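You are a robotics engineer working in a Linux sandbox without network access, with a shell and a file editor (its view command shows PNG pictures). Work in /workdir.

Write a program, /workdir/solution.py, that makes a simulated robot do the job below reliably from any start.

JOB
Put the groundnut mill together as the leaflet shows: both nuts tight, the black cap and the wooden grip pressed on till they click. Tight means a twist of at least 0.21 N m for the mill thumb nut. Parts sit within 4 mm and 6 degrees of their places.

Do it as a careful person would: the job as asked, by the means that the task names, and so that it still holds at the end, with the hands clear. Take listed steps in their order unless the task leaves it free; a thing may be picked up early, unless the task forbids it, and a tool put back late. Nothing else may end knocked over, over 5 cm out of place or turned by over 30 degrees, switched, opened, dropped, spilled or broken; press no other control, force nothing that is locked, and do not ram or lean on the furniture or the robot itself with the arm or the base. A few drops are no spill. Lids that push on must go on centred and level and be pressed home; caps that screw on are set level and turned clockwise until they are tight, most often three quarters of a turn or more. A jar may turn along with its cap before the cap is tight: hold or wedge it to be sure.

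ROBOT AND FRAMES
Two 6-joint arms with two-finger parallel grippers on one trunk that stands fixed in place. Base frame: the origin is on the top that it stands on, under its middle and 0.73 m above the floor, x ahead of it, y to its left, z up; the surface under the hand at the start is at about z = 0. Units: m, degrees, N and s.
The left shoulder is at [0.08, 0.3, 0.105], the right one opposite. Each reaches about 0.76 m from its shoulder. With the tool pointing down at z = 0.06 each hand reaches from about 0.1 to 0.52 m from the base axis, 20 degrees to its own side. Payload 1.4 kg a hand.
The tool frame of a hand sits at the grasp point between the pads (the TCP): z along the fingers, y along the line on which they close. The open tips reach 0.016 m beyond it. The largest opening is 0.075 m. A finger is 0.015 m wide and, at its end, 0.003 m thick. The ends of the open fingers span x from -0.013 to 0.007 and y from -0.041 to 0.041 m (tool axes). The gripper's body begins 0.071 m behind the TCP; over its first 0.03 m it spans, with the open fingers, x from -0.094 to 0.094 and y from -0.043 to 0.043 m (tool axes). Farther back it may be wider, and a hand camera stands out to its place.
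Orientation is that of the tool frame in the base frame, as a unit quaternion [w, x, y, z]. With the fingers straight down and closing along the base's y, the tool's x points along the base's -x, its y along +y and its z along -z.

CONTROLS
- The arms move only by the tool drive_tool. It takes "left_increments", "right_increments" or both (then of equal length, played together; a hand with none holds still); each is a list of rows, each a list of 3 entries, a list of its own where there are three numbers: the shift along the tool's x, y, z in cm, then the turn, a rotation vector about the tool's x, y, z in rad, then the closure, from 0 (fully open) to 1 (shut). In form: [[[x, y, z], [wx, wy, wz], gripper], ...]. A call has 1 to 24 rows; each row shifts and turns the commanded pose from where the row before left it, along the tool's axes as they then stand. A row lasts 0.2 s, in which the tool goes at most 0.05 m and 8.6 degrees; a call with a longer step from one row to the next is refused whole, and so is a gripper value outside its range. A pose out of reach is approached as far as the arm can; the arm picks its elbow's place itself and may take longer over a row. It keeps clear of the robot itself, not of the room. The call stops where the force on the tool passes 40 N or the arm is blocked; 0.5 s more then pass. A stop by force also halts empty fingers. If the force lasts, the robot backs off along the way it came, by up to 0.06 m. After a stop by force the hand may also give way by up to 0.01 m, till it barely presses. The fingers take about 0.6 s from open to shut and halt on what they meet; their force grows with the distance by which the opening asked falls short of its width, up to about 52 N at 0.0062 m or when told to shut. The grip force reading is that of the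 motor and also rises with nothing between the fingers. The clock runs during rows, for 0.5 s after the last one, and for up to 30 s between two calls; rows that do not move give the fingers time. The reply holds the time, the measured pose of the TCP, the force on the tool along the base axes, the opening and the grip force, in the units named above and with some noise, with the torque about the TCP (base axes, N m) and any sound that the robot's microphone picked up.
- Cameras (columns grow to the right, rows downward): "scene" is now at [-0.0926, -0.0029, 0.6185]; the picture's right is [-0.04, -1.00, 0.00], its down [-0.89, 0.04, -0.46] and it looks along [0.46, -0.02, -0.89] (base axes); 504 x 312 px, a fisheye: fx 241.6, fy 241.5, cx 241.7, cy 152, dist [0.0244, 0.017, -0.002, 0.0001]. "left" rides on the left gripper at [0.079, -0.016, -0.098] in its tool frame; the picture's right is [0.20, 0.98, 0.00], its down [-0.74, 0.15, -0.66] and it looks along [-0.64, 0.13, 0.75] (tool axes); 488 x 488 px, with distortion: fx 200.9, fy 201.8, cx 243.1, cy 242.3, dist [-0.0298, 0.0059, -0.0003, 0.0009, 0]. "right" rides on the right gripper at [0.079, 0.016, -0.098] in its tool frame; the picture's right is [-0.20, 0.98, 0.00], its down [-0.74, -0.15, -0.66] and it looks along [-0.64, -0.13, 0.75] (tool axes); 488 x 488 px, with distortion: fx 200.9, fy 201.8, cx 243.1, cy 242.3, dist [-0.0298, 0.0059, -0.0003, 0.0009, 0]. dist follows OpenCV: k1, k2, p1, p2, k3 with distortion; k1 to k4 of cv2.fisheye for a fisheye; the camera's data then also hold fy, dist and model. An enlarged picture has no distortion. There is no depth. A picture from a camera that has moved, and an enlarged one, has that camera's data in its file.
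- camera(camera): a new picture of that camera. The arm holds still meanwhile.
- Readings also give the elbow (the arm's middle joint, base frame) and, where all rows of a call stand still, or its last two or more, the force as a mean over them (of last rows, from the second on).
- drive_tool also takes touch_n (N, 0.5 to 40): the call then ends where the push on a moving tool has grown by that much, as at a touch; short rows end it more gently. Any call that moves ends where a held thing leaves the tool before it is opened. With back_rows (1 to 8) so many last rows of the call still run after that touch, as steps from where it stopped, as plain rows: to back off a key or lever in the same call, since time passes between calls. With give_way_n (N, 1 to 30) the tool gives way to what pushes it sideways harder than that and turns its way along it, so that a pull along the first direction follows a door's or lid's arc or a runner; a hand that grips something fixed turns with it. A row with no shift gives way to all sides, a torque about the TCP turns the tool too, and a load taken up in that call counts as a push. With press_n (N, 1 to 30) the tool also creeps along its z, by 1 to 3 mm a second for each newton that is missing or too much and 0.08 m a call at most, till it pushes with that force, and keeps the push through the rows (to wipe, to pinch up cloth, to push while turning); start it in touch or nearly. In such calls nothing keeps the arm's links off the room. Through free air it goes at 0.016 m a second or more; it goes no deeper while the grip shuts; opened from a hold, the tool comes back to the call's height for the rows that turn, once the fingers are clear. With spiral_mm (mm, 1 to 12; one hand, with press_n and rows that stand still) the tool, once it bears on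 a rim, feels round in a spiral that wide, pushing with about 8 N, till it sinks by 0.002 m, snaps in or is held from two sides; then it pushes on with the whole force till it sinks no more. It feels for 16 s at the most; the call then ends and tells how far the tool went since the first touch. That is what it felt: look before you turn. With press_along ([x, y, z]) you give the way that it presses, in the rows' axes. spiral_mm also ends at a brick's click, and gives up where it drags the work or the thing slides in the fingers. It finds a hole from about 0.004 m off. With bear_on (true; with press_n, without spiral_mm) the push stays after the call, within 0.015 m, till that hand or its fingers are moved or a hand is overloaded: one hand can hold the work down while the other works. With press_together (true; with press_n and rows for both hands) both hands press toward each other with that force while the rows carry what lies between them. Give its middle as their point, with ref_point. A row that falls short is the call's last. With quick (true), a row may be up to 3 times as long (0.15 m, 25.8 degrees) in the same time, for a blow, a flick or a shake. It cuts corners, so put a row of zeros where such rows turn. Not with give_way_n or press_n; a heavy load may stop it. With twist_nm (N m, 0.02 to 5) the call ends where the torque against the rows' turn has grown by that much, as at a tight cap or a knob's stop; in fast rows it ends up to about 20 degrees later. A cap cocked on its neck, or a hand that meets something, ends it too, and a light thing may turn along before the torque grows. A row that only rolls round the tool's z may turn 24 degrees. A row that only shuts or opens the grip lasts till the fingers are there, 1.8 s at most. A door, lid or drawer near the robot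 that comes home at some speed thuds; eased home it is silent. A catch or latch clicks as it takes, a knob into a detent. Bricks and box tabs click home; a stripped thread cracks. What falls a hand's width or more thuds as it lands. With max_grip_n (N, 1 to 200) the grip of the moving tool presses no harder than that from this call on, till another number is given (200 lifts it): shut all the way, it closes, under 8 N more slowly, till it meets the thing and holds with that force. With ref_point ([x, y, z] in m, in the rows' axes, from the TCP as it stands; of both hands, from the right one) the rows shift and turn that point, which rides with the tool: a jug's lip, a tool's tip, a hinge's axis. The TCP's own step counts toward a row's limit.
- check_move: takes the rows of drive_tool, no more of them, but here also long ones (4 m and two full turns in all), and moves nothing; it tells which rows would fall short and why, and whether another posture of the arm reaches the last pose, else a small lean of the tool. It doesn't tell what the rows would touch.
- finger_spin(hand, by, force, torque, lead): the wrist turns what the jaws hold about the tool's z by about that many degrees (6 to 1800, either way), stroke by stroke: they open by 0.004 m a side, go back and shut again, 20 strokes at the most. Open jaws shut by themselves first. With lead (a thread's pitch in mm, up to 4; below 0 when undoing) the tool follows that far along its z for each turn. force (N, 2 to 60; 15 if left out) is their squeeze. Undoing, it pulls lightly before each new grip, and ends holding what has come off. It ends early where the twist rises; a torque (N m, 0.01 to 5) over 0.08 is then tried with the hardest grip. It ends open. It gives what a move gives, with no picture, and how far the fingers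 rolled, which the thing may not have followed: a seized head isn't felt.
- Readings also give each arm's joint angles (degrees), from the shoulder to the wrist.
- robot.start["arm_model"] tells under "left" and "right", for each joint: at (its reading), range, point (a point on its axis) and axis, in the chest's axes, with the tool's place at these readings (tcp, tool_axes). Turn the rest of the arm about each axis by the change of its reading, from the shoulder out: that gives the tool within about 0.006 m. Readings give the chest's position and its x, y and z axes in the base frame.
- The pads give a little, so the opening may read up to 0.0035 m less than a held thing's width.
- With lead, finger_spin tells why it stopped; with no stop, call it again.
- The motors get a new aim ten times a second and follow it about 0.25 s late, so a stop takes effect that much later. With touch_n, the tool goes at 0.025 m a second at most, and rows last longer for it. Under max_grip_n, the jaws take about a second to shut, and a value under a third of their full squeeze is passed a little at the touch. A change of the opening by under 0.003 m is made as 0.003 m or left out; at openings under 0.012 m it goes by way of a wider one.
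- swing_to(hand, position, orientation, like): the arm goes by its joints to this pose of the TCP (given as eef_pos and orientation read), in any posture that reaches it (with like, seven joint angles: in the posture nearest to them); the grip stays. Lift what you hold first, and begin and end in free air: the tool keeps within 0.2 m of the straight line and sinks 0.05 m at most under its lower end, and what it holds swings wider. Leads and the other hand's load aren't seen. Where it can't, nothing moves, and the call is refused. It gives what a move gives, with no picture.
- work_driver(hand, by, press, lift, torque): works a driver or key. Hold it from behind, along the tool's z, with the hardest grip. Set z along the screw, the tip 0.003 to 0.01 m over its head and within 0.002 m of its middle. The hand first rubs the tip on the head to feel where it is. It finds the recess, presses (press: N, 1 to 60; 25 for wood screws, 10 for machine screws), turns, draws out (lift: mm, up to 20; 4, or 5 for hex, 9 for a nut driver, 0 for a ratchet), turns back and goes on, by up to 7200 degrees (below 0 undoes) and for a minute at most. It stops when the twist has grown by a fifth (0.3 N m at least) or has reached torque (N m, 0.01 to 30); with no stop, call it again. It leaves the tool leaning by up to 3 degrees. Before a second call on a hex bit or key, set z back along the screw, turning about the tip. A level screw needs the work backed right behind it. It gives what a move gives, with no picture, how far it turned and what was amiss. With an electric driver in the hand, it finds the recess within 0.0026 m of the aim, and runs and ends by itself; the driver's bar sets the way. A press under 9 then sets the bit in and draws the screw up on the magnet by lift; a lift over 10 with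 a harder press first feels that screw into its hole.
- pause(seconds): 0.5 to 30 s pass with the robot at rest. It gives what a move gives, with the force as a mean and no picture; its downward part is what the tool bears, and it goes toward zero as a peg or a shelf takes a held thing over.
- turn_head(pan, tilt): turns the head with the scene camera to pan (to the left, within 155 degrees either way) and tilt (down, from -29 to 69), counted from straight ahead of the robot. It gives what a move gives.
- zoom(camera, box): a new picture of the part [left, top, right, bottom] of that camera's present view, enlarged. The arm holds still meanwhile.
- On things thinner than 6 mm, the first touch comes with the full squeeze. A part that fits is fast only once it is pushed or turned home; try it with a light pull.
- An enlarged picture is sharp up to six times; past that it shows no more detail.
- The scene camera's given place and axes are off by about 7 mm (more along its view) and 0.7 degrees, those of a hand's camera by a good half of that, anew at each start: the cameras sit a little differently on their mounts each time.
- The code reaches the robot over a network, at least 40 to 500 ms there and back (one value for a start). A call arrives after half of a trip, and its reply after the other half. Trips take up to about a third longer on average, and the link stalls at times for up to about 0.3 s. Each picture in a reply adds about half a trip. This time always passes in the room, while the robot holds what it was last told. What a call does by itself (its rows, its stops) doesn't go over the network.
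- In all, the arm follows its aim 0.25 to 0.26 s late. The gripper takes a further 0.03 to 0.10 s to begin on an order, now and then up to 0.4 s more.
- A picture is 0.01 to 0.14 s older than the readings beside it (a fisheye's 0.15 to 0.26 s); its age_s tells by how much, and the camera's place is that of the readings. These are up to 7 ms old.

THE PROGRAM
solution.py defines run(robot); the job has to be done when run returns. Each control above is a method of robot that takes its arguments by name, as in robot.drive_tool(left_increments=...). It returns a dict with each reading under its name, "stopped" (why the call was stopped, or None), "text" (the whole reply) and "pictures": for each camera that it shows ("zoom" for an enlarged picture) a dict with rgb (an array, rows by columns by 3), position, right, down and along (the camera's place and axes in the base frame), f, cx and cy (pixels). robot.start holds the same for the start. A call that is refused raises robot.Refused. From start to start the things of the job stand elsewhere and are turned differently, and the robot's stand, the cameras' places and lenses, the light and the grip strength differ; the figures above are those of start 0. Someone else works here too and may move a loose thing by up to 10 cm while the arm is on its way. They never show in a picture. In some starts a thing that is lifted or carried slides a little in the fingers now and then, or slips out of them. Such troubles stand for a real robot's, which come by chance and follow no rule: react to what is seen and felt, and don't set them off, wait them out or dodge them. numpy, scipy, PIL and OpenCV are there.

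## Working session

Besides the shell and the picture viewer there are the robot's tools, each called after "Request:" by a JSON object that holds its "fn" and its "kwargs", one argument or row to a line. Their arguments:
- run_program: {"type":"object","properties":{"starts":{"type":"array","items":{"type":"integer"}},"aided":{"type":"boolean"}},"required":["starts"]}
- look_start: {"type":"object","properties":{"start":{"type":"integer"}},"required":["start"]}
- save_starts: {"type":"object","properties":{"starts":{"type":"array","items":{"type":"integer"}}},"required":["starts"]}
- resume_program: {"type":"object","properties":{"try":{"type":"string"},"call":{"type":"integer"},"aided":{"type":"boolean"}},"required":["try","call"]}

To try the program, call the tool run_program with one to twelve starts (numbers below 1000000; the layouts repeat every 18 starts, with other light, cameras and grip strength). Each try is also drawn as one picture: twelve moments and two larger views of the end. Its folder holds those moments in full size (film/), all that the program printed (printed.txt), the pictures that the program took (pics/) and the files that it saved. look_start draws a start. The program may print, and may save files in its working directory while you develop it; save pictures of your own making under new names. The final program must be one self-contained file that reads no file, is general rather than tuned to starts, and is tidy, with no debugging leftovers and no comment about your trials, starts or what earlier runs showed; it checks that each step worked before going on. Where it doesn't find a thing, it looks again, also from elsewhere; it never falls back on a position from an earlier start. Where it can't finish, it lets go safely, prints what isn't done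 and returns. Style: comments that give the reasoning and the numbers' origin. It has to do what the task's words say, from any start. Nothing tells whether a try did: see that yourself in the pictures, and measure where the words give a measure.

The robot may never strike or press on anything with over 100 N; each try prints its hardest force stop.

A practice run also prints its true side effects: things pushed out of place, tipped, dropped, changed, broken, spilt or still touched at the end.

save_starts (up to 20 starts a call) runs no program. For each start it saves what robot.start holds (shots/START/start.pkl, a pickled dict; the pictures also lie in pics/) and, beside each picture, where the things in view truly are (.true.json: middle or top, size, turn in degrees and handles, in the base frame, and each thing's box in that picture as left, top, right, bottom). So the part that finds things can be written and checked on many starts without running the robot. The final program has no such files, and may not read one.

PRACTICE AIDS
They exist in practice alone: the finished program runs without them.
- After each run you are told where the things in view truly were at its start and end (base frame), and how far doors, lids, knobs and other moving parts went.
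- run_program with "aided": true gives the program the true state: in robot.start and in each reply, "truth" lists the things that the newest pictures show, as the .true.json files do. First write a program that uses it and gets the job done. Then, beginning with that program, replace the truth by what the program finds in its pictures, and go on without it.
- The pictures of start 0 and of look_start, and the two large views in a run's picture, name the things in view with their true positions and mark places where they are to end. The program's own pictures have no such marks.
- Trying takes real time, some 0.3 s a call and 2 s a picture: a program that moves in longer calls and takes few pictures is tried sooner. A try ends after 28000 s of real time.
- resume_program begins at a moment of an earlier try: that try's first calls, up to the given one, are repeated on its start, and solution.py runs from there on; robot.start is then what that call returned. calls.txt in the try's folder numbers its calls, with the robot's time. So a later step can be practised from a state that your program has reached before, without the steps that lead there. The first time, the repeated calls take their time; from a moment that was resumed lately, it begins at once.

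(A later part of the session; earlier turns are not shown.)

Request:
{"fn": "run_program", "kwargs": {
  "starts": [132,133,134,135,136,137,138,139,140,141,142,143],
  "aided": true
}}

```text
start 132: the program ran to its end; ended at 1627 s after 824 calls; force stops 0; side effects: none; picture: runs/057_start132/film.png
truly, at the start (base frame, m): paste bowl middle [0.436, 0.328, 0.017], turned 32.0 degrees; mill spindle middle [0.53, -0.145, 0.1], turned -90.0 degrees; lower burr middle [0.247, -0.056, 0.008], turned -74.0 degrees; upper burr middle [0.575, -0.286, 0.011], turned 78.0 degrees; feed worm middle [0.461, -0.096, 0.017], turned 172.0 degrees; mill hopper middle [0.211, 0.229, 0.026], turned 54.0 degrees; bridge bar middle [0.178, 0.049, 0.007], turned 3.0 degrees; spacer collar middle [0.351, -0.139, 0.015], turned -44.0 degrees; mill crank middle [0.368, -0.078, 0.021], turned -172.0 degrees; mill thumb nut middle [0.266, -0.126, 0.01], turned -14.0 degrees; mill thumb nut middle [0.105, -0.023, 0.01], turned 53.0 degrees; spindle cap middle [0.41, -0.219, 0.01], turned 174.0 degrees; crank grip middle [0.101, -0.098, 0.013], turned 179.0 degrees; little burner cap middle [0.475, -0.335, 0.008], turned -90.0 degrees; square pan support middle [0.32, -0.385, 0.023], turned -90.0 degrees; burner crown middle [0.475, -0.43, 0.011], turned -90.0 degrees
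truly, at the end (base frame, m): paste bowl middle [0.405, 0.07, 0.047], turned 14.0 degrees; mill spindle middle [0.404, 0.069, 0.124], turned -32.0 degrees; lower burr middle [0.404, 0.071, 0.07], turned -54.0 degrees; upper burr middle [0.405, 0.07, 0.088], turned 128.0 degrees; feed worm middle [0.404, 0.07, 0.115], turned 153.0 degrees; mill hopper middle [0.404, 0.07, 0.12], turned 90.0 degrees; bridge bar middle [0.404, 0.07, 0.153], turned 90.0 degrees; spacer collar middle [0.404, 0.07, 0.175], turned -34.0 degrees; mill crank middle [0.403, 0.023, 0.209], turned -91.0 degrees; mill thumb nut middle [0.405, 0.142, 0.169], turned 9.0 degrees; mill thumb nut middle [0.405, -0.002, 0.169], turned -24.0 degrees; spindle cap middle [0.403, 0.068, 0.216], turned -120.0 degrees; crank grip middle [0.402, -0.025, 0.229], turned 163.0 degrees
The mill is together.

start 133: the program ran to its end; ended at 1725 s after 845 calls; force stops 0; side effects: none; picture: runs/057_start133/film.png
truly, at the start (base frame, m): paste bowl middle [0.486, 0.328, 0.017], turned -54.0 degrees; mill spindle middle [0.53, -0.115, 0.1], turned -88.0 degrees; lower burr middle [0.345, -0.094, 0.008], turned 8.0 degrees; upper burr middle [0.166, -0.015, 0.011], turned -20.0 degrees; feed worm middle [0.458, -0.143, 0.017], turned -91.0 degrees; mill hopper middle [0.248, 0.302, 0.026], turned 6.0 degrees; bridge bar middle [0.167, 0.099, 0.007], turned 16.0 degrees; spacer collar middle [0.461, -0.096, 0.015], turned 93.0 degrees; mill crank middle [0.526, 0.156, 0.021], turned -60.0 degrees; mill thumb nut middle [0.248, -0.124, 0.01], turned -176.0 degrees; mill thumb nut middle [0.587, -0.271, 0.01], turned -170.0 degrees; spindle cap middle [0.291, -0.245, 0.01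], turned 84.0 degrees; crank grip middle [0.343, -0.19, 0.014], turned -144.0 degrees; little burner cap middle [0.475, -0.335, 0.008], turned -90.0 degrees; square pan support middle [0.32, -0.385, 0.023], turned -90.0 degrees; burner crown middle [0.475, -0.43, 0.011], turned -90.0 degrees
truly, at the end (base frame, m): paste bowl middle [0.405, 0.071, 0.047], turned -75.0 degrees; mill spindle middle [0.405, 0.07, 0.124], turned -91.0 degrees; lower burr middle [0.405, 0.07, 0.07], turned 28.0 degrees; upper burr middle [0.405, 0.07, 0.088], turned 9.0 degrees; feed worm middle [0.405, 0.07, 0.115], turned -44.0 degrees; mill hopper middle [0.405, 0.07, 0.12], turned -89.0 degrees; bridge bar middle [0.405, 0.07, 0.153], turned 91.0 degrees; spacer collar middle [0.405, 0.07, 0.175], turned 55.0 degrees; mill crank middle [0.405, 0.023, 0.209], turned -90.0 degrees; mill thumb nut middle [0.405, -0.002, 0.169], turned -171.0 degrees; mill thumb nut middle [0.405, 0.142, 0.169], turned -95.0 degrees; spindle cap middle [0.405, 0.069, 0.216], turned 116.0 degrees; crank grip middle [0.405, -0.025, 0.229], turned 166.0 degrees
572 the collar is not where it was; The mill is together.

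start 134: the program ran to its end; ended at 1901 s after 817 calls; force stops 0; side effects: none; picture: runs/057_start134/film.png
truly, at the start (base frame, m): paste bowl middle [0.485, 0.282, 0.017], turned -143.0 degrees; mill spindle middle [0.525, -0.12, 0.1], turned -95.0 degrees; lower burr middle [0.198, 0.106, 0.008], turned 29.0 degrees; upper burr middle [0.204, -0.15, 0.011], turned 6.0 degrees; feed worm middle [0.498, 0.041, 0.017], turned -94.0 degrees; mill hopper middle [0.22, 0.269, 0.026], turned 58.0 degrees; bridge bar middle [0.22, -0.013, 0.007], turned 20.0 degrees; spacer collar middle [0.358, -0.201, 0.015], turned -161.0 degrees; mill crank middle [0.547, 0.088, 0.021], turned -88.0 degrees; mill thumb nut middle [0.415, -0.187, 0.01], turned 92.0 degrees; mill thumb nut middle [0.438, -0.091, 0.01], turned -77.0 degrees; spindle cap middle [0.295, -0.208, 0.01], turned -94.0 degrees; crank grip middle [0.507, -0.226, 0.014], turned 69.0 degrees; little burner cap middle [0.475, -0.335, 0.008], turned -90.0 degrees; square pan support middle [0.32, -0.385, 0.023], turned -90.0 degrees; burner crown middle [0.475, -0.43, 0.011], turned -90.0 degrees
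truly, at the end (base frame, m): paste bowl middle [0.406, 0.071, 0.047], turned -174.0 degrees; mill spindle middle [0.405, 0.07, 0.124], turned -89.0 degrees; lower burr middle [0.405, 0.07, 0.07], turned 127.0 degrees; upper burr middle [0.405, 0.07, 0.088], turned 26.0 degrees; feed worm middle [0.405, 0.071, 0.115], turned -108.0 degrees; mill hopper middle [0.405, 0.071, 0.12], turned -90.0 degrees; bridge bar middle [0.405, 0.071, 0.153], turned -90.0 degrees; spacer collar middle [0.405, 0.07, 0.175], turned -122.0 degrees; mill crank middle [0.406, 0.024, 0.209], turned -89.0 degrees; mill thumb nut middle [0.405, -0.002, 0.169], turned 92.0 degrees; mill thumb nut middle [0.405, 0.142, 0.169], turned -95.0 degrees; spindle cap middle [0.405, 0.069, 0.216], turned -43.0 degrees; crank grip middle [0.407, -0.024, 0.23], turned 157.0 degrees
150 the upper burr has slipped out of the fingers; The mill is together.

start 135: the program ran to its end; ended at 1704 s after 764 calls; force stops 0; side effects: none; picture: runs/057_start135/film.png
truly, at the start (base frame, m): paste bowl middle [0.428, 0.279, 0.017], turned 67.0 degrees; mill spindle middle [0.382, -0.245, 0.1], turned -123.0 degrees; lower burr middle [0.115, -0.143, 0.008], turned 173.0 degrees; upper burr middle [0.394, -0.134, 0.011], turned -115.0 degrees; feed worm middle [0.186, 0.127, 0.017], turned 166.0 degrees; mill hopper middle [0.259, 0.27, 0.026], turned 91.0 degrees; bridge bar middle [0.152, -0.003, 0.007], turned 99.0 degrees; spacer collar middle [0.265, -0.117, 0.015], turned -1.0 degrees; mill crank middle [0.402, 0.168, 0.021], turned -9.0 degrees; mill thumb nut middle [0.475, 0.051, 0.01], turned 77.0 degrees; mill thumb nut middle [0.26, -0.29, 0.01], turned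 -61.0 degrees; spindle cap middle [0.491, -0.287, 0.01], turned -21.0 degrees; crank grip middle [0.284, -0.181, 0.014], turned -168.0 degrees; spindle holder middle [0.382, -0.245, 0.023], turned -123.0 degrees; little burner cap middle [0.425, -0.385, 0.008], turned -90.0 degrees; burner crown middle [0.425, -0.48, 0.011], turned -90.0 degrees
truly, at the end (base frame, m): paste bowl middle [0.355, 0.021, 0.047], turned 38.0 degrees; mill spindle middle [0.355, 0.02, 0.124], turned -90.0 degrees; lower burr middle [0.355, 0.02, 0.07], turned -157.0 degrees; upper burr middle [0.355, 0.02, 0.088], turned -107.0 degrees; feed worm middle [0.355, 0.02, 0.115], turned 150.0 degrees; mill hopper middle [0.354, 0.021, 0.12], turned 90.0 degrees; bridge bar middle [0.355, 0.021, 0.153], turned 90.0 degrees; spacer collar middle [0.355, 0.02, 0.175], turned 21.0 degrees; mill crank middle [0.354, -0.026, 0.209], turned -90.0 degrees; mill thumb nut middle [0.355, 0.092, 0.169], turned 71.0 degrees; mill thumb nut middle [0.355, -0.052, 0.169], turned -55.0 degrees; spindle cap middle [0.354, 0.019, 0.216], turned 4.0 degrees; crank grip middle [0.354, -0.074, 0.23], turned -168.0 degrees
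The mill is together.

start 136: the program ran to its end; ended at 1597 s after 817 calls; force stops 0; side effects: none; picture: runs/057_start136/film.png
truly, at the start (base frame, m): paste bowl middle [0.463, 0.531, 0.017], turned 78.0 degrees; mill spindle middle [0.521, 0.027, 0.1], turned -80.0 degrees; lower burr middle [0.23, 0.159, 0.008], turned 179.0 degrees; upper burr middle [0.204, 0.249, 0.011], turned 75.0 degrees; feed worm middle [0.404, -0.02, 0.017], turned 65.0 degrees; mill hopper middle [0.157, 0.476, 0.026], turned 85.0 degrees; bridge bar middle [0.232, 0.33, 0.007], turned -172.0 degrees; spacer collar middle [0.221, 0.038, 0.015], turned -146.0 degrees; mill crank middle [0.458, 0.415, 0.021], turned 172.0 degrees; mill thumb nut middle [0.306, 0.104, 0.01], turned -126.0 degrees; mill thumb nut middle [0.53, 0.113, 0.01], turned 22.0 degrees; spindle cap middle [0.198, -0.018, 0.01], turned 143.0 degrees; crank grip middle [0.084, 0.116, 0.013], turned 175.0 degrees; mill stand middle [0.405, 0.27, 0.089], turned -90.0 degrees; burner crown middle [0.475, -0.23, 0.011], turned -90.0 degrees; one-ring cooker middle [0.448, -0.42, 0.04], turned -90.0 degrees
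truly, at the end (base frame, m): paste bowl middle [0.406, 0.269, 0.047], turned 38.0 degrees; mill spindle middle [0.405, 0.27, 0.124], turned 29.0 degrees; lower burr middle [0.405, 0.27, 0.07], turned 118.0 degrees; upper burr middle [0.405, 0.27, 0.088], turned 94.0 degrees; feed worm middle [0.406, 0.27, 0.115], turned 72.0 degrees; mill hopper middle [0.406, 0.271, 0.12], turned -90.0 degrees; bridge bar middle [0.406, 0.27, 0.153], turned -90.0 degrees; spacer collar middle [0.406, 0.27, 0.175], turned -87.0 degrees; mill crank middle [0.405, 0.223, 0.209], turned -91.0 degrees; mill thumb nut middle [0.405, 0.342, 0.169], turned -96.0 degrees; mill thumb nut middle [0.405, 0.198, 0.169], turned 57.0 degrees; spindle cap middle [0.406, 0.269, 0.216], turned -98.0 degrees; crank grip middle [0.404, 0.175, 0.229], turned -174.0 degrees
563 the crank lies otherwise than it seemed; The mill is together.

start 137: the program ran to its end; ended at 1647 s after 860 calls; force stops 0; side effects: none; picture: runs/057_start137/film.png
truly, at the start (base frame, m): paste bowl middle [0.411, 0.241, 0.017], turned -88.0 degrees; mill spindle middle [0.448, -0.272, 0.1], turned -87.0 degrees; lower burr middle [0.181, -0.175, 0.008], turned 170.0 degrees; upper burr middle [0.244, -0.279, 0.011], turned -8.0 degrees; feed worm middle [0.298, -0.104, 0.017], turned -23.0 degrees; mill hopper middle [0.186, 0.196, 0.026], turned -3.0 degrees; bridge bar middle [0.144, 0.039, 0.007], turned -115.0 degrees; spacer collar middle [0.299, 0.037, 0.015], turned -134.0 degrees; mill crank middle [0.527, 0.059, 0.021], turned -102.0 degrees; mill thumb nut middle [0.469, -0.146, 0.01], turned -159.0 degrees; mill thumb nut middle [0.371, -0.267, 0.01], turned -88.0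 degrees; spindle cap middle [0.547, -0.059, 0.01], turned 8.0 degrees; crank grip middle [0.238, -0.024, 0.014], turned -19.0 degrees; spindle holder middle [0.448, -0.272, 0.023], turned -87.0 degrees; square pan support middle [0.32, -0.435, 0.023], turned -90.0 degrees; little burner cap middle [0.475, -0.385, 0.008], turned -90.0 degrees
truly, at the end (base frame, m): paste bowl middle [0.404, 0.021, 0.047], turned -98.0 degrees; mill spindle middle [0.405, 0.02, 0.124], turned -89.0 degrees; lower burr middle [0.405, 0.02, 0.07], turned -152.0 degrees; upper burr middle [0.405, 0.02, 0.088], turned 3.0 degrees; feed worm middle [0.405, 0.021, 0.115], turned -6.0 degrees; mill hopper middle [0.405, 0.02, 0.12], turned -90.0 degrees; bridge bar middle [0.405, 0.021, 0.153], turned -90.0 degrees; spacer collar middle [0.405, 0.02, 0.175], turned -159.0 degrees; mill crank middle [0.406, -0.026, 0.209], turned -88.0 degrees; mill thumb nut middle [0.405, 0.092, 0.169], turned -149.0 degrees; mill thumb nut middle [0.405, -0.052, 0.169], turned -72.0 degrees; spindle cap middle [0.405, 0.019, 0.216], turned -49.0 degrees; crank grip middle [0.407, -0.074, 0.23], turned 168.0 degrees
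102 the lower burr has slipped out of the fingers; The mill is together.

start 138: the program ran to its end; ended at 2030 s after 837 calls; force stops 0; side effects: none; picture: runs/057_start138/film.png
truly, at the start (base frame, m): paste bowl middle [0.477, 0.326, 0.017], turned -121.0 degrees; mill spindle middle [0.528, -0.113, 0.1], turned -87.0 degrees; lower burr middle [0.339, -0.196, 0.008], turned -26.0 degrees; upper burr middle [0.248, -0.164, 0.011], turned -90.0 degrees; feed worm middle [0.322, -0.108, 0.017], turned -17.0 degrees; mill hopper middle [0.219, 0.302, 0.026], turned 168.0 degrees; bridge bar middle [0.229, 0.086, 0.007], turned 141.0 degrees; spacer collar middle [0.49, -0.223, 0.015], turned -56.0 degrees; mill crank middle [0.516, 0.17, 0.021], turned -71.0 degrees; mill thumb nut middle [0.108, 0.029, 0.01], turned -21.0 degrees; mill thumb nut middle [0.613, -0.209, 0.01], turned 25.0 degrees; spindle cap middle [0.416, -0.127, 0.01], turned 133.0 degrees; crank grip middle [0.27, -0.035, 0.014], turned -29.0 degrees; little burner cap middle [0.475, -0.335, 0.008], turned -90.0 degrees; square pan support middle [0.32, -0.385, 0.023], turned -90.0 degrees; burner crown middle [0.475, -0.43, 0.011], turned -90.0 degrees
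truly, at the end (base frame, m): paste bowl middle [0.406, 0.071, 0.047], turned -144.0 degrees; mill spindle middle [0.405, 0.069, 0.124], turned -90.0 degrees; lower burr middle [0.405, 0.07, 0.07], turned 5.0 degrees; upper burr middle [0.405, 0.07, 0.088], turned -63.0 degrees; feed worm middle [0.405, 0.07, 0.115], turned 6.0 degrees; mill hopper middle [0.405, 0.07, 0.12], turned 90.0 degrees; bridge bar middle [0.405, 0.069, 0.153], turned 90.0 degrees; spacer collar middle [0.405, 0.069, 0.175], turned 30.0 degrees; mill crank middle [0.406, 0.022, 0.209], turned -90.0 degrees; mill thumb nut middle [0.405, -0.002, 0.169], turned -84.0 degrees; mill thumb nut middle [0.405, 0.142, 0.169], turned 74.0 degrees; spindle cap middle [0.406, 0.067, 0.216], turned 116.0 degrees; crank grip middle [0.405, -0.026, 0.229], turned 171.0 degrees
The mill is together.

start 139: the program ran to its end; ended at 1528 s after 782 calls; force stops 0; side effects: none; picture: runs/057_start139/film.png
truly, at the start (base frame, m): paste bowl middle [0.497, 0.353, 0.017], turned 142.0 degrees; mill spindle middle [0.484, -0.051, 0.1], turned -94.0 degrees; lower burr middle [0.123, 0.064, 0.008], turned 23.0 degrees; upper burr middle [0.354, -0.127, 0.011], turned -169.0 degrees; feed worm middle [0.21, 0.091, 0.017], turned -77.0 degrees; mill hopper middle [0.294, 0.343, 0.026], turned -150.0 degrees; bridge bar middle [0.28, 0.156, 0.007], turned 95.0 degrees; spacer collar middle [0.59, -0.206, 0.015], turned 46.0 degrees; mill crank middle [0.56, 0.172, 0.021], turned -85.0 degrees; mill thumb nut middle [0.403, -0.053, 0.01], turned 106.0 degrees; mill thumb nut middle [0.172, -0.09, 0.01], turned 38.0 degrees; spindle cap middle [0.307, -0.216, 0.01],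 turned -30.0 degrees; crank grip middle [0.273, -0.096, 0.014], turned 82.0 degrees; square pan support middle [0.32, -0.335, 0.023], turned -90.0 degrees; little burner cap middle [0.475, -0.285, 0.008], turned -90.0 degrees; burner crown middle [0.475, -0.38, 0.011], turned -90.0 degrees
truly, at the end (base frame, m): paste bowl middle [0.405, 0.12, 0.047], turned 102.0 degrees; mill spindle middle [0.405, 0.12, 0.124], turned -149.0 degrees; lower burr middle [0.404, 0.12, 0.07], turned 114.0 degrees; upper burr middle [0.405, 0.12, 0.088], turned -140.0 degrees; feed worm middle [0.405, 0.12, 0.115], turned -33.0 degrees; mill hopper middle [0.405, 0.119, 0.12], turned 90.0 degrees; bridge bar middle [0.405, 0.121, 0.153], turned 90.0 degrees; spacer collar middle [0.405, 0.12, 0.175], turned 128.0 degrees; mill crank middle [0.406, 0.074, 0.209], turned -89.0 degrees; mill thumb nut middle [0.405, 0.192, 0.169], turned 99.0 degrees; mill thumb nut middle [0.405, 0.048, 0.169], turned 53.0 degrees; spindle cap middle [0.405, 0.119, 0.216], turned -51.0 degrees; crank grip middle [0.407, 0.026, 0.23], turned -117.0 degrees
The mill is together.

start 140: the program ran to its end; ended at 1693 s after 605 calls; force stops 0; side effects: none; picture: runs/057_start140/film.png
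truly, at the start (base frame, m): paste bowl middle [0.393, 0.515, 0.017], turned -100.0 degrees; mill spindle middle [0.513, 0.026, 0.1], turned -86.0 degrees; lower burr middle [0.164, 0.291, 0.008], turned 143.0 degrees; upper burr middle [0.34, -0.036, 0.011], turned 85.0 degrees; feed worm middle [0.302, 0.309, 0.017], turned 28.0 degrees; mill hopper middle [0.211, 0.494, 0.026], turned 160.0 degrees; bridge bar middle [0.258, 0.181, 0.007], turned -83.0 degrees; spacer collar middle [0.506, 0.15, 0.015], turned -162.0 degrees; mill crank middle [0.539, 0.272, 0.021], turned -98.0 degrees; mill thumb nut middle [0.398, 0.099, 0.01], turned -83.0 degrees; mill thumb nut middle [0.347, 0.038, 0.01], turned -113.0 degrees; spindle cap middle [0.322, 0.089, 0.01], turned -83.0 degrees; crank grip middle [0.607, -0.064, 0.014], turned -96.0 degrees; mill stand middle [0.405, 0.27, 0.089], turned -90.0 degrees; burner crown middle [0.475, -0.23, 0.011], turned -90.0 degrees; one-ring cooker middle [0.448, -0.42, 0.04], turned -90.0 degrees
truly, at the end (base frame, m): paste bowl middle [0.405, 0.269, 0.047], turned -130.0 degrees; mill spindle middle [0.405, 0.269, 0.124], turned -60.0 degrees; lower burr middle [0.405, 0.269, 0.07], turned 172.0 degrees; upper burr middle [0.405, 0.269, 0.088], turned 133.0 degrees; feed worm middle [0.405, 0.27, 0.115], turned 54.0 degrees; mill hopper middle [0.17, 0.58, 0.036], turned 160.0 degrees; bridge bar middle [0.258, 0.181, 0.007], turned -83.0 degrees; spacer collar middle [0.506, 0.15, 0.015], turned -162.0 degrees; mill crank middle [0.539, 0.272, 0.021], turned -98.0 degrees; mill thumb nut middle [0.398, 0.099, 0.01], turned -83.0 degrees; mill thumb nut middle [0.347, 0.038, 0.01], turned -113.0 degrees; spindle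 cap middle [0.322, 0.089, 0.01], turned -83.0 degrees; crank grip middle [0.607, -0.064, 0.014], turned -96.0 degrees
221 the hopper is not where it was; 240 the hopper has slipped out of the fingers; 249 no arm can bring the hopper from where it lies; 250 no arm can bring the hopper from where it lies; 251 no arm can bring the hopper from where it lies; 258 no arm can bring the hopper from where it lies; 265 no arm can bring the hopper from where it lies; 315 the hopper does not show; 362 the hopper does not show; 409 the hopper does not show; 456 the hopper does not show; 506 the hopper does not show; 556 the hopper does not show; 602 the hopper does not show; Giving up: the hopper does not show. Not done: hopper, bridge, nut, nut, collar, crank, cap, grip

start 141: the program ran to its end; ended at 1772 s after 908 calls; force stops 0; side effects: none; picture: runs/057_start141/film.png
truly, at the start (base frame, m): paste bowl middle [0.517, 0.312, 0.017], turned -89.0 degrees; mill spindle middle [0.453, -0.172, 0.1], turned -88.0 degrees; lower burr middle [0.253, -0.071, 0.008], turned 175.0 degrees; upper burr middle [0.164, -0.179, 0.011], turned -93.0 degrees; feed worm middle [0.28, 0.068, 0.017], turned -163.0 degrees; mill hopper middle [0.23, 0.296, 0.026], turned 126.0 degrees; bridge bar middle [0.211, 0.083, 0.007], turned 78.0 degrees; spacer collar middle [0.459, -0.091, 0.015], turned 156.0 degrees; mill crank middle [0.541, 0.099, 0.021], turned 65.0 degrees; mill thumb nut middle [0.553, -0.153, 0.01], turned 99.0 degrees; mill thumb nut middle [0.538, -0.031, 0.01], turned -51.0 degrees; spindle cap middle [0.395, -0.078, 0.01], turned -127.0 degrees; crank grip middle [0.3, -0.226, 0.014], turned -170.0 degrees; little burner cap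 middle [0.475, -0.335, 0.008], turned -90.0 degrees; square pan support middle [0.32, -0.385, 0.023], turned -90.0 degrees; spindle holder middle [0.453, -0.172, 0.023], turned -88.0 degrees
truly, at the end (base frame, m): paste bowl middle [0.405, 0.071, 0.047], turned -110.0 degrees; mill spindle middle [0.405, 0.07, 0.124], turned 32.0 degrees; lower burr middle [0.405, 0.07, 0.07], turned -139.0 degrees; upper burr middle [0.405, 0.07, 0.088], turned 16.0 degrees; feed worm middle [0.405, 0.071, 0.115], turned -143.0 degrees; mill hopper middle [0.405, 0.071, 0.12], turned 90.0 degrees; bridge bar middle [0.405, 0.071, 0.153], turned 90.0 degrees; spacer collar middle [0.405, 0.07, 0.175], turned -177.0 degrees; mill crank middle [0.406, 0.024, 0.209], turned -88.0 degrees; mill thumb nut middle [0.405, -0.002, 0.169], turned 73.0 degrees; mill thumb nut middle [0.405, 0.142, 0.169], turned 12.0 degrees; spindle cap middle [0.405, 0.07, 0.216], turned -42.0 degrees; crank grip middle [0.408, -0.024, 0.23], turned 169.0 degrees
103 the lower burr has slipped out of the fingers; 159 the upper burr is not where it was; 318 the bridge has slipped out of the fingers; The mill is together.

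start 142: the program ran to its end; ended at 3056 s after 1625 calls; force stops 45, the hardest at 55 N; side effects: none; picture: runs/057_start142/film.png
truly, at the start (base frame, m): paste bowl middle [0.415, 0.504, 0.017], turned -118.0 degrees; mill spindle middle [0.43, 0.064, 0.1], turned -70.0 degrees; lower burr middle [0.177, 0.112, 0.008], turned 53.0 degrees; upper burr middle [0.288, 0.095, 0.011], turned 27.0 degrees; feed worm middle [0.169, 0.279, 0.017], turned -91.0 degrees; mill hopper middle [0.206, 0.495, 0.026], turned -24.0 degrees; bridge bar middle [0.292, 0.275, 0.007], turned -81.0 degrees; spacer collar middle [0.528, 0.136, 0.015], turned -143.0 degrees; mill crank middle [0.524, 0.315, 0.021], turned -91.0 degrees; mill thumb nut middle [0.393, -0.042, 0.01], turned -53.0 degrees; mill thumb nut middle [0.194, 0.227, 0.01], turned 147.0 degrees; spindle cap middle [0.177, 0.006, 0.01], turned -103.0 degrees; crank grip middle [0.265, -0.005, 0.014], turned 112.0 degrees; mill stand middle [0.405, 0.27, 0.089], turned -90.0 degrees; burner crown middle [0.475, -0.23, 0.011], turned -90.0 degrees; one-ring cooker middle [0.448, -0.42, 0.04], turned -90.0 degrees
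truly, at the end (base frame, m): paste bowl middle [0.405, 0.269, 0.047], turned -149.0 degrees; mill spindle middle [0.406, 0.271, 0.124], turned 26.0 degrees; lower burr middle [0.405, 0.27, 0.07], turned -174.0 degrees; upper burr middle [0.406, 0.27, 0.088], turned 67.0 degrees; feed worm middle [0.405, 0.27, 0.115], turned -58.0 degrees; mill hopper middle [0.405, 0.27, 0.12], turned -91.0 degrees; bridge bar middle [0.405, 0.27, 0.153], turned -91.0 degrees; spacer collar middle [0.406, 0.271, 0.175], turned -135.0 degrees; mill crank middle [0.404, 0.224, 0.208], turned -93.0 degrees; mill thumb nut middle [0.405, 0.342, 0.169], turned -25.0 degrees; mill thumb nut middle [0.405, 0.198, 0.169], turned 131.0 degrees; spindle cap middle [0.406, 0.27, 0.216], turned -19.0 degrees; crank grip middle [0.401, 0.176, 0.228], turned -160.0 degrees
1018 the cap does not click; 1186 the cap does not click; 1329 the cap does not click; 1472 the cap does not click; 1623 the cap does not click; Giving up: the cap does not click. Not done: grip

start 143: the program ran to its end; ended at 1717 s after 825 calls; force stops 0; side effects: none; picture: runs/057_start143/film.png
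truly, at the start (base frame, m): paste bowl middle [0.494, 0.271, 0.017], turned 113.0 degrees; mill spindle middle [0.51, -0.102, 0.1], turned -76.0 degrees; lower burr middle [0.382, -0.225, 0.008], turned -170.0 degrees; upper burr middle [0.285, -0.242, 0.011], turned -104.0 degrees; feed worm middle [0.177, -0.156, 0.017], turned 44.0 degrees; mill hopper middle [0.296, 0.298, 0.026], turned -133.0 degrees; bridge bar middle [0.195, 0.018, 0.007], turned -137.0 degrees; spacer collar middle [0.301, -0.029, 0.015], turned -42.0 degrees; mill crank middle [0.535, 0.105, 0.021], turned -79.0 degrees; mill thumb nut middle [0.279, -0.101, 0.01], turned -102.0 degrees; mill thumb nut middle [0.534, -0.201, 0.01], turned -133.0 degrees; spindle cap middle [0.406, -0.115, 0.01], turned -178.0 degrees; crank grip middle [0.243, -0.155, 0.014], turned 172.0 degrees; little burner cap middle [0.475, -0.335, 0.008], turned -90.0 degrees; square pan support middle [0.32, -0.385, 0.023], turned -90.0 degrees; burner crown middle [0.475, -0.43, 0.011], turned -90.0 degrees
truly, at the end (base frame, m): paste bowl middle [0.405, 0.071, 0.047], turned 83.0 degrees; mill spindle middle [0.405, 0.069, 0.124], turned -90.0 degrees; lower burr middle [0.405, 0.071, 0.07], turned -126.0 degrees; upper burr middle [0.405, 0.07, 0.088], turned -51.0 degrees; feed worm middle [0.405, 0.07, 0.115], turned 19.0 degrees; mill hopper middle [0.405, 0.069, 0.12], turned 90.0 degrees; bridge bar middle [0.405, 0.069, 0.153], turned -90.0 degrees; spacer collar middle [0.405, 0.068, 0.175], turned -92.0 degrees; mill crank middle [0.406, 0.022, 0.209], turned -90.0 degrees; mill thumb nut middle [0.405, -0.002, 0.169], turned -120.0 degrees; mill thumb nut middle [0.405, 0.142, 0.169], turned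 -80.0 degrees; spindle cap middle [0.406, 0.068, 0.216], turned 162.0 degrees; crank grip middle [0.407, -0.026, 0.229], turned -122.0 degrees
690 the left hand's camera does not make out the stand; The mill is together.
```

```bash
cd /workdir/dev; cat lg; grep -n "TAKE\|TROUBLE\|heard\|LOWERED\|RISE\|FORK\|saved" ../runs/057_start142/log.txt | sed -n '40,110p' | cut -c1-210
```

```text
#!/bin/bash
# lg RUN [from] [to] [grep -v pattern]
d=$(ls -d /workdir/runs/$1* | head -1)
awk -F'[][]' -v a=${2:-0} -v b=${3:-99999} '$2+0>=a && $2+0<=b' $d/log.txt | grep -Ev "${4:-  drive|get_bearings|see_hold|travel|   sag}" | sed 's/  */ /g' | cut -c1-${W:-170}
1391:[479]   RISE nut 6.6 sup 0.56 TRUE [405, 342, 169] yaw -25 tilt 0 [405, 198, 177] yaw 148 tilt 0
1399:[481]   RISE nut 6.6 sup 0.61 TRUE [405, 342, 169] yaw -25 tilt 0 [405, 198, 177] yaw 148 tilt 0
1544:[551]   RISE nut -0.3 sup 0.67 TRUE [405, 342, 169] yaw -25 tilt 0 [405, 198, 169] yaw 130 tilt 0
1545:[551] #### saved 9 cpu 162
1546:[551] === TAKE collar left merit 0.53 at [527.24 133.59  14.99] head -0 tilt 28 -> head -0 tilt 28 pt [ 0.  0. 19.] twist 0 skew 0 SEAT
1656:[589]   LOWERED True 0.9
1667:[593]   RISE collar 0.8 sup 0.42 TRUE [406, 270, 175] yaw -144 tilt 0
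1669:[594] #### saved 10 cpu 172
1670:[594] === TAKE crank left merit 0.59 at [523.57 312.62  20.49] head 74 tilt 34 -> head 22 tilt 34 pt [30.  0.  7.] twist 0 skew 14 SEAT
1754:[622]   LOWERED True -1.8
1766:[627]   RISE crank -0.9 sup 0.45 TRUE [361, 252, 208] yaw -158 tilt 4
1767:[627] #### saved 11 cpu 199
1768:[627] === TAKE cap left merit 0.70 at [176.64   3.15  10.  ] head -60 tilt 43 -> head -50 tilt 43 pt [ 0.  0. 11.] twist 0 skew 0 SEAT
1910:[672]   LOWERED True 0.3
1917:[676]    drive l 3  [404.6 276.1 209.7] F [ 0  0 24] M [ 0.06 -0.01  0.01] o 21.1 g 53  heard: snap
1931:[681]   RISE cap -0.4 sup 0.65 TRUE [404, 269, 216] yaw -85 tilt 1
1932:[681] #### saved 12 cpu 211
1944:[684] FORK left 15 astray -66 head 30 tilt 46
1989:[703] FORK left 4 astray -10 head -60 tilt 46
2041:[725] === TAKE grip left merit 0.75 at [264.64  -6.53  13.56] head -69 tilt 3 -> head 20 tilt 90 pt [ 0.  0. 20.] twist 0 skew 0 SEAT
2232:[808]    drive l 4  [392.8 170.7 242.3] F [0 0 4] M [0.01 0.01 0.05] o 23.8 g 53  heard: pop
2332:[846]   LOWERED True -4.0
2355:[854]   RISE grip 0.1 sup 0.85 TRUE [402, 174, 228] yaw -155 tilt 4
2477:[896]    drive r 1  [409.7 167.2 217.2] F [-1 -1  0] M [-0.01  0.11  0.01] o 70.7 g 52  heard: snap
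2498:[903] === TAKE cap left merit 0.58 at [404.31 267.94 214.5 ] head 30 tilt 39 -> head 30 tilt 39 pt [ 0.  0. 11.] twist 0 skew 0 SEAT
2540:[919]   LOWERED True -0.6
2598:[942] === TAKE cap left merit 0.60 at [404.31 267.94 214.5 ] head 10 tilt 34 -> head 10 tilt 34 pt [ 0.  0. 11.] twist 0 skew 0 SEAT
2637:[957]   LOWERED True -0.6
2695:[980] === TAKE cap left merit 0.62 at [404.31 267.94 214.5 ] head 30 tilt 43 -> head 30 tilt 43 pt [ 0.  0. 11.] twist 0 skew 0 SEAT
2737:[996]   LOWERED True -0.7
2790:[1018] TROUBLE the cap does not click 
2802:[1022] === TAKE cap left merit 0.63 at [404.31 267.94 214.5 ] head 10 tilt 34 -> head 10 tilt 34 pt [ 0.  0. 11.] twist 0 skew 0 SEAT
2843:[1039]   LOWERED True -0.6
2905:[1064] FORK left 2 astray -2 head -60 tilt 46
2961:[1088] === TAKE cap left merit 0.64 at [404.31 267.94 214.5 ] head 10 tilt 34 -> head 10 tilt 34 pt [ 0.  0. 11.] twist 0 skew 0 SEAT
3002:[1105]   LOWERED True -0.4
3062:[1129] FORK left 2 astray -1 head -60 tilt 46
3117:[1152] === TAKE cap left merit 0.63 at [404.31 267.94 214.5 ] head 10 tilt 34 -> head 10 tilt 34 pt [ 0.  0. 11.] twist 0 skew 0 SEAT
3155:[1167]   LOWERED True -0.4
3201:[1186] TROUBLE the cap does not click 
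3213:[1190] === TAKE cap left merit 0.63 at [404.31 267.94 214.5 ] head 10 tilt 34 -> head 10 tilt 34 pt [ 0.  0. 11.] twist 0 skew 0 SEAT
3252:[1206]   LOWERED True -0.7
3311:[1229] === TAKE cap left merit 0.63 at [404.31 267.94 214.5 ] head 10 tilt 34 -> head 10 tilt 34 pt [ 0.  0. 11.] twist 0 skew 0 SEAT
3352:[1246]   LOWERED True -0.4
3410:[1269] FORK left 2 astray -3 head -60 tilt 46
3460:[1291] === TAKE cap left merit 0.59 at [404.31 267.94 214.5 ] head 10 tilt 34 -> head 10 tilt 34 pt [ 0.  0. 11.] twist 0 skew 0 SEAT
3504:[1309]   LOWERED True -0.5
3551:[1329] TROUBLE the cap does not click 
3563:[1333] === TAKE cap left merit 0.62 at [404.31 267.94 214.5 ] head 10 tilt 34 -> head 10 tilt 34 pt [ 0.  0. 11.] twist 0 skew 0 SEAT
3603:[1349]   LOWERED True -0.6
3661:[1372] FORK left 2 astray -1 head -60 tilt 46
3718:[1397] === TAKE cap left merit 0.63 at [404.31 267.94 214.5 ] head 10 tilt 34 -> head 10 tilt 34 pt [ 0.  0. 11.] twist 0 skew 0 SEAT
3756:[1412]   LOWERED True -0.4
3814:[1435] === TAKE cap left merit 0.60 at [404.31 267.94 214.5 ] head 10 tilt 34 -> head 10 tilt 34 pt [ 0.  0. 11.] twist 0 skew 0 SEAT
3853:[1451]   LOWERED True -0.4
3902:[1472] TROUBLE the cap does not click 
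3914:[1476] === TAKE cap left merit 0.59 at [404.31 267.94 214.5 ] head 10 tilt 34 -> head 10 tilt 34 pt [ 0.  0. 11.] twist 0 skew 0 SEAT
3952:[1491]   LOWERED True -0.4
4016:[1517] FORK left 2 astray -2 head -60 tilt 46
4066:[1538] === TAKE cap left merit 0.62 at [404.31 267.94 214.5 ] head 10 tilt 34 -> head 10 tilt 34 pt [ 0.  0. 11.] twist 0 skew 0 SEAT
4105:[1554]   LOWERED True -0.3
4177:[1584] === TAKE cap left merit 0.60 at [404.31 267.94 214.5 ] head 30 tilt 39 -> head 30 tilt 39 pt [ 0.  0. 11.] twist 0 skew 0 SEAT
4220:[1602]   LOWERED True -0.5
4269:[1623] TROUBLE the cap does not click 
```

```bash
cd /workdir/dev; grep -n "TAKE\|TROUBLE\|heard\|LOWERED\|RISE\|SURVEY\|saved\|sight hopper\|see_hold hopper\|reconsider" ../runs/057_start140/log.txt | sed -n '20,70p' | cut -c1-260
```

```text
386:[152]     reconsider upper burr sup 0.14 d [ 2.51 -1.22 -0.98] r [0.11 0.44 0.27]
387:[152]     reconsider upper burr sup 0.38 d [-0.69  0.71 -5.18] r [ 0.21  0.01 -0.09]
479:[183]   LOWERED True -1.3
490:[187]   RISE upper burr 0.0 sup 0.73 TRUE [405, 269, 88] yaw 133 tilt 0
491:[187] #### saved 4 cpu 110
492:[187] === TAKE worm left merit 0.45 at [313.48 309.6   16.99] head -20 tilt 28 -> head 9 tilt 28 pt [ 0.  0. 22.] twist 0 skew 0 SEAT
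575:[214]   LOWERED True -0.0
586:[218]   RISE worm 0.6 sup 0.62 TRUE [405, 270, 115] yaw 54 tilt 0
587:[218] #### saved 5 cpu 117
588:[218] === TAKE hopper left merit 0.67 at [223.81 495.61  26.  ] head 40 tilt 32 -> head -31 tilt 32 pt [-42.    24.25  40.  ] twist 0 skew 0 SEAT
593:[220]     sight hopper sup 0.13 d [-27.68  11.68   7.74] r [-0.09 -0.12  1.16]
594:[220]     sight hopper sup 0.15 d [-32.53  -3.66  16.34] r [-1.09  0.77  0.12]
595:[220]     sight hopper sup 0.14 d [-27.81  23.61   3.62] r [-0.38 -0.12  2.52]
596:[220]     sight hopper sup 0.13 d [-29.86   5.    12.01] r [-0.64  0.55 -0.11]
597:[220]     sight hopper sup 0.16 d [-32.74  -2.64  17.34] r [-2.1   1.44 -0.94]
598:[221]     reconsider hopper sup 0.08 d [ 6.14 -1.03 -0.06] r [ 0.06 -0.34  0.9 ]
599:[221] TROUBLE the hopper is not where it was 
604:[229] SURVEY [415.48 269.41] [('holder', [521, 25]), ('crank', [549, 270]), ('bridge', [267, 182]), ('nut', [356, 38]), ('nut', [406, 98]), ('grip', [613, -66]), ('collar', [515, 149]), ('cap', [331, 89]), ('hopper', [169, 541])]
606:[229] === TAKE hopper left merit 0.36 at [168.99 540.84  26.  ] head 17 tilt 28 -> head -55 tilt 28 pt [-28.51  39.24  40.  ] twist 0 skew 0 SEAT
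611:[231]     sight hopper sup 0.78 d [-1.7   5.09  4.58] r [ 0.81  0.59 -0.65]
613:[232]     reconsider hopper sup 0.74 d [ 0.01  0.04 -0.39] r [-0.    0.17 -0.01]
614:[232]     reconsider hopper sup 0.74 d [ 0.05  0.22 -0.26] r [0.06 0.12 0.09]
615:[232]     reconsider hopper sup 0.30 d [ 0.05  0.07 -0.2 ] r [-0.08  0.03 -0.01]
616:[232]     reconsider hopper sup 0.26 d [-1.97  0.71  0.13] r [-0.05 -0.06 -0.81]
617:[232]     reconsider hopper sup 0.24 d [ 0.19 -0.63 -0.25] r [ 0.14 -0.18 -0.34]
618:[232]     reconsider hopper sup 0.24 d [ 0.29  0.57 -0.58] r [ 0.5  -0.2   0.52]
619:[232]     reconsider hopper sup 0.23 d [ 0.91 -0.08 -0.17] r [0.06 0.04 0.5 ]
620:[232]     reconsider hopper sup 0.18 d [ 0.02 -0.1   0.11] r [ 0.02  0.06 -0.14]
621:[232]     reconsider hopper sup 0.26 d [-0.13 -0.02 -0.06] r [-0.02  0.07  0.68]
626:[235]     sight hopper sup 0.75 d [0.33 0.09 0.1 ] r [-0.12  0.   -0.15]
630:[237]     sight hopper sup 0.72 d [0.15 0.17 0.3 ] r [-0.05  0.15 -0.18]
638:[240] TROUBLE the hopper has slipped out of the fingers 
645:[249] SURVEY [415.48 269.41] [('holder', [521, 25]), ('crank', [549, 270]), ('bridge', [267, 182]), ('nut', [356, 38]), ('nut', [406, 98]), ('grip', [613, -66]), ('collar', [515, 149]), ('cap', [331, 89]), ('hopper', [185, 584])]
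647:[249] TROUBLE no arm can bring the hopper from where it lies 
648:[250] TROUBLE no arm can bring the hopper from where it lies 
649:[251] TROUBLE no arm can bring the hopper from where it lies 
650:[258] SURVEY [415.48 269.41] [('holder', [521, 25]), ('crank', [549, 270]), ('bridge', [267, 182]), ('nut', [356, 38]), ('nut', [406, 98]), ('grip', [613, -66]), ('collar', [515, 149]), ('cap', [331, 89]), ('hopper', [185, 584])]
652:[258] TROUBLE no arm can bring the hopper from where it lies 
653:[265] SURVEY [415.48 269.41] [('holder', [521, 25]), ('crank', [549, 270]), ('bridge', [267, 182]), ('nut', [356, 38]), ('nut', [406, 98]), ('grip', [613, -66]), ('collar', [515, 149]), ('cap', [331, 89]), ('hopper', [184, 584])]
655:[265] TROUBLE no arm can bring the hopper from where it lies 
656:[272] SURVEY [415.48 269.41] [('holder', [521, 25]), ('crank', [549, 270]), ('bridge', [267, 182]), ('nut', [356, 38]), ('nut', [406, 98]), ('grip', [613, -66]), ('collar', [515, 149]), ('cap', [331, 89])]
743:[315] TROUBLE the hopper does not show 
749:[324] SURVEY [415.48 269.41] [('holder', [521, 25]), ('crank', [549, 270]), ('bridge', [267, 182]), ('nut', [356, 38]), ('nut', [406, 98]), ('grip', [613, -66]), ('collar', [515, 149]), ('cap', [331, 89])]
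825:[362] TROUBLE the hopper does not show 
831:[371] SURVEY [415.48 269.41] [('holder', [521, 25]), ('crank', [549, 270]), ('bridge', [267, 182]), ('nut', [356, 38]), ('nut', [406, 98]), ('grip', [613, -66]), ('collar', [515, 149]), ('cap', [331, 89])]
907:[409] TROUBLE the hopper does not show 
912:[417] SURVEY [415.48 269.41] [('holder', [521, 25]), ('crank', [549, 270]), ('bridge', [267, 182]), ('nut', [356, 38]), ('nut', [406, 98]), ('grip', [613, -66]), ('collar', [515, 149]), ('cap', [331, 89])]
989:[456] TROUBLE the hopper does not show 
995:[465] SURVEY [415.48 269.41] [('holder', [521, 25]), ('crank', [549, 270]), ('bridge', [267, 182]), ('nut', [356, 38]), ('nut', [406, 98]), ('grip', [613, -66]), ('collar', [515, 149]), ('cap', [331, 89])]
1080:[506] TROUBLE the hopper does not show 
1086:[515] SURVEY [415.48 269.41] [('holder', [521, 25]), ('crank', [549, 270]), ('bridge', [267, 182]), ('nut', [356, 38]), ('nut', [406, 98]), ('grip', [613, -66]), ('collar', [515, 149]), ('cap', [331, 89])]
```

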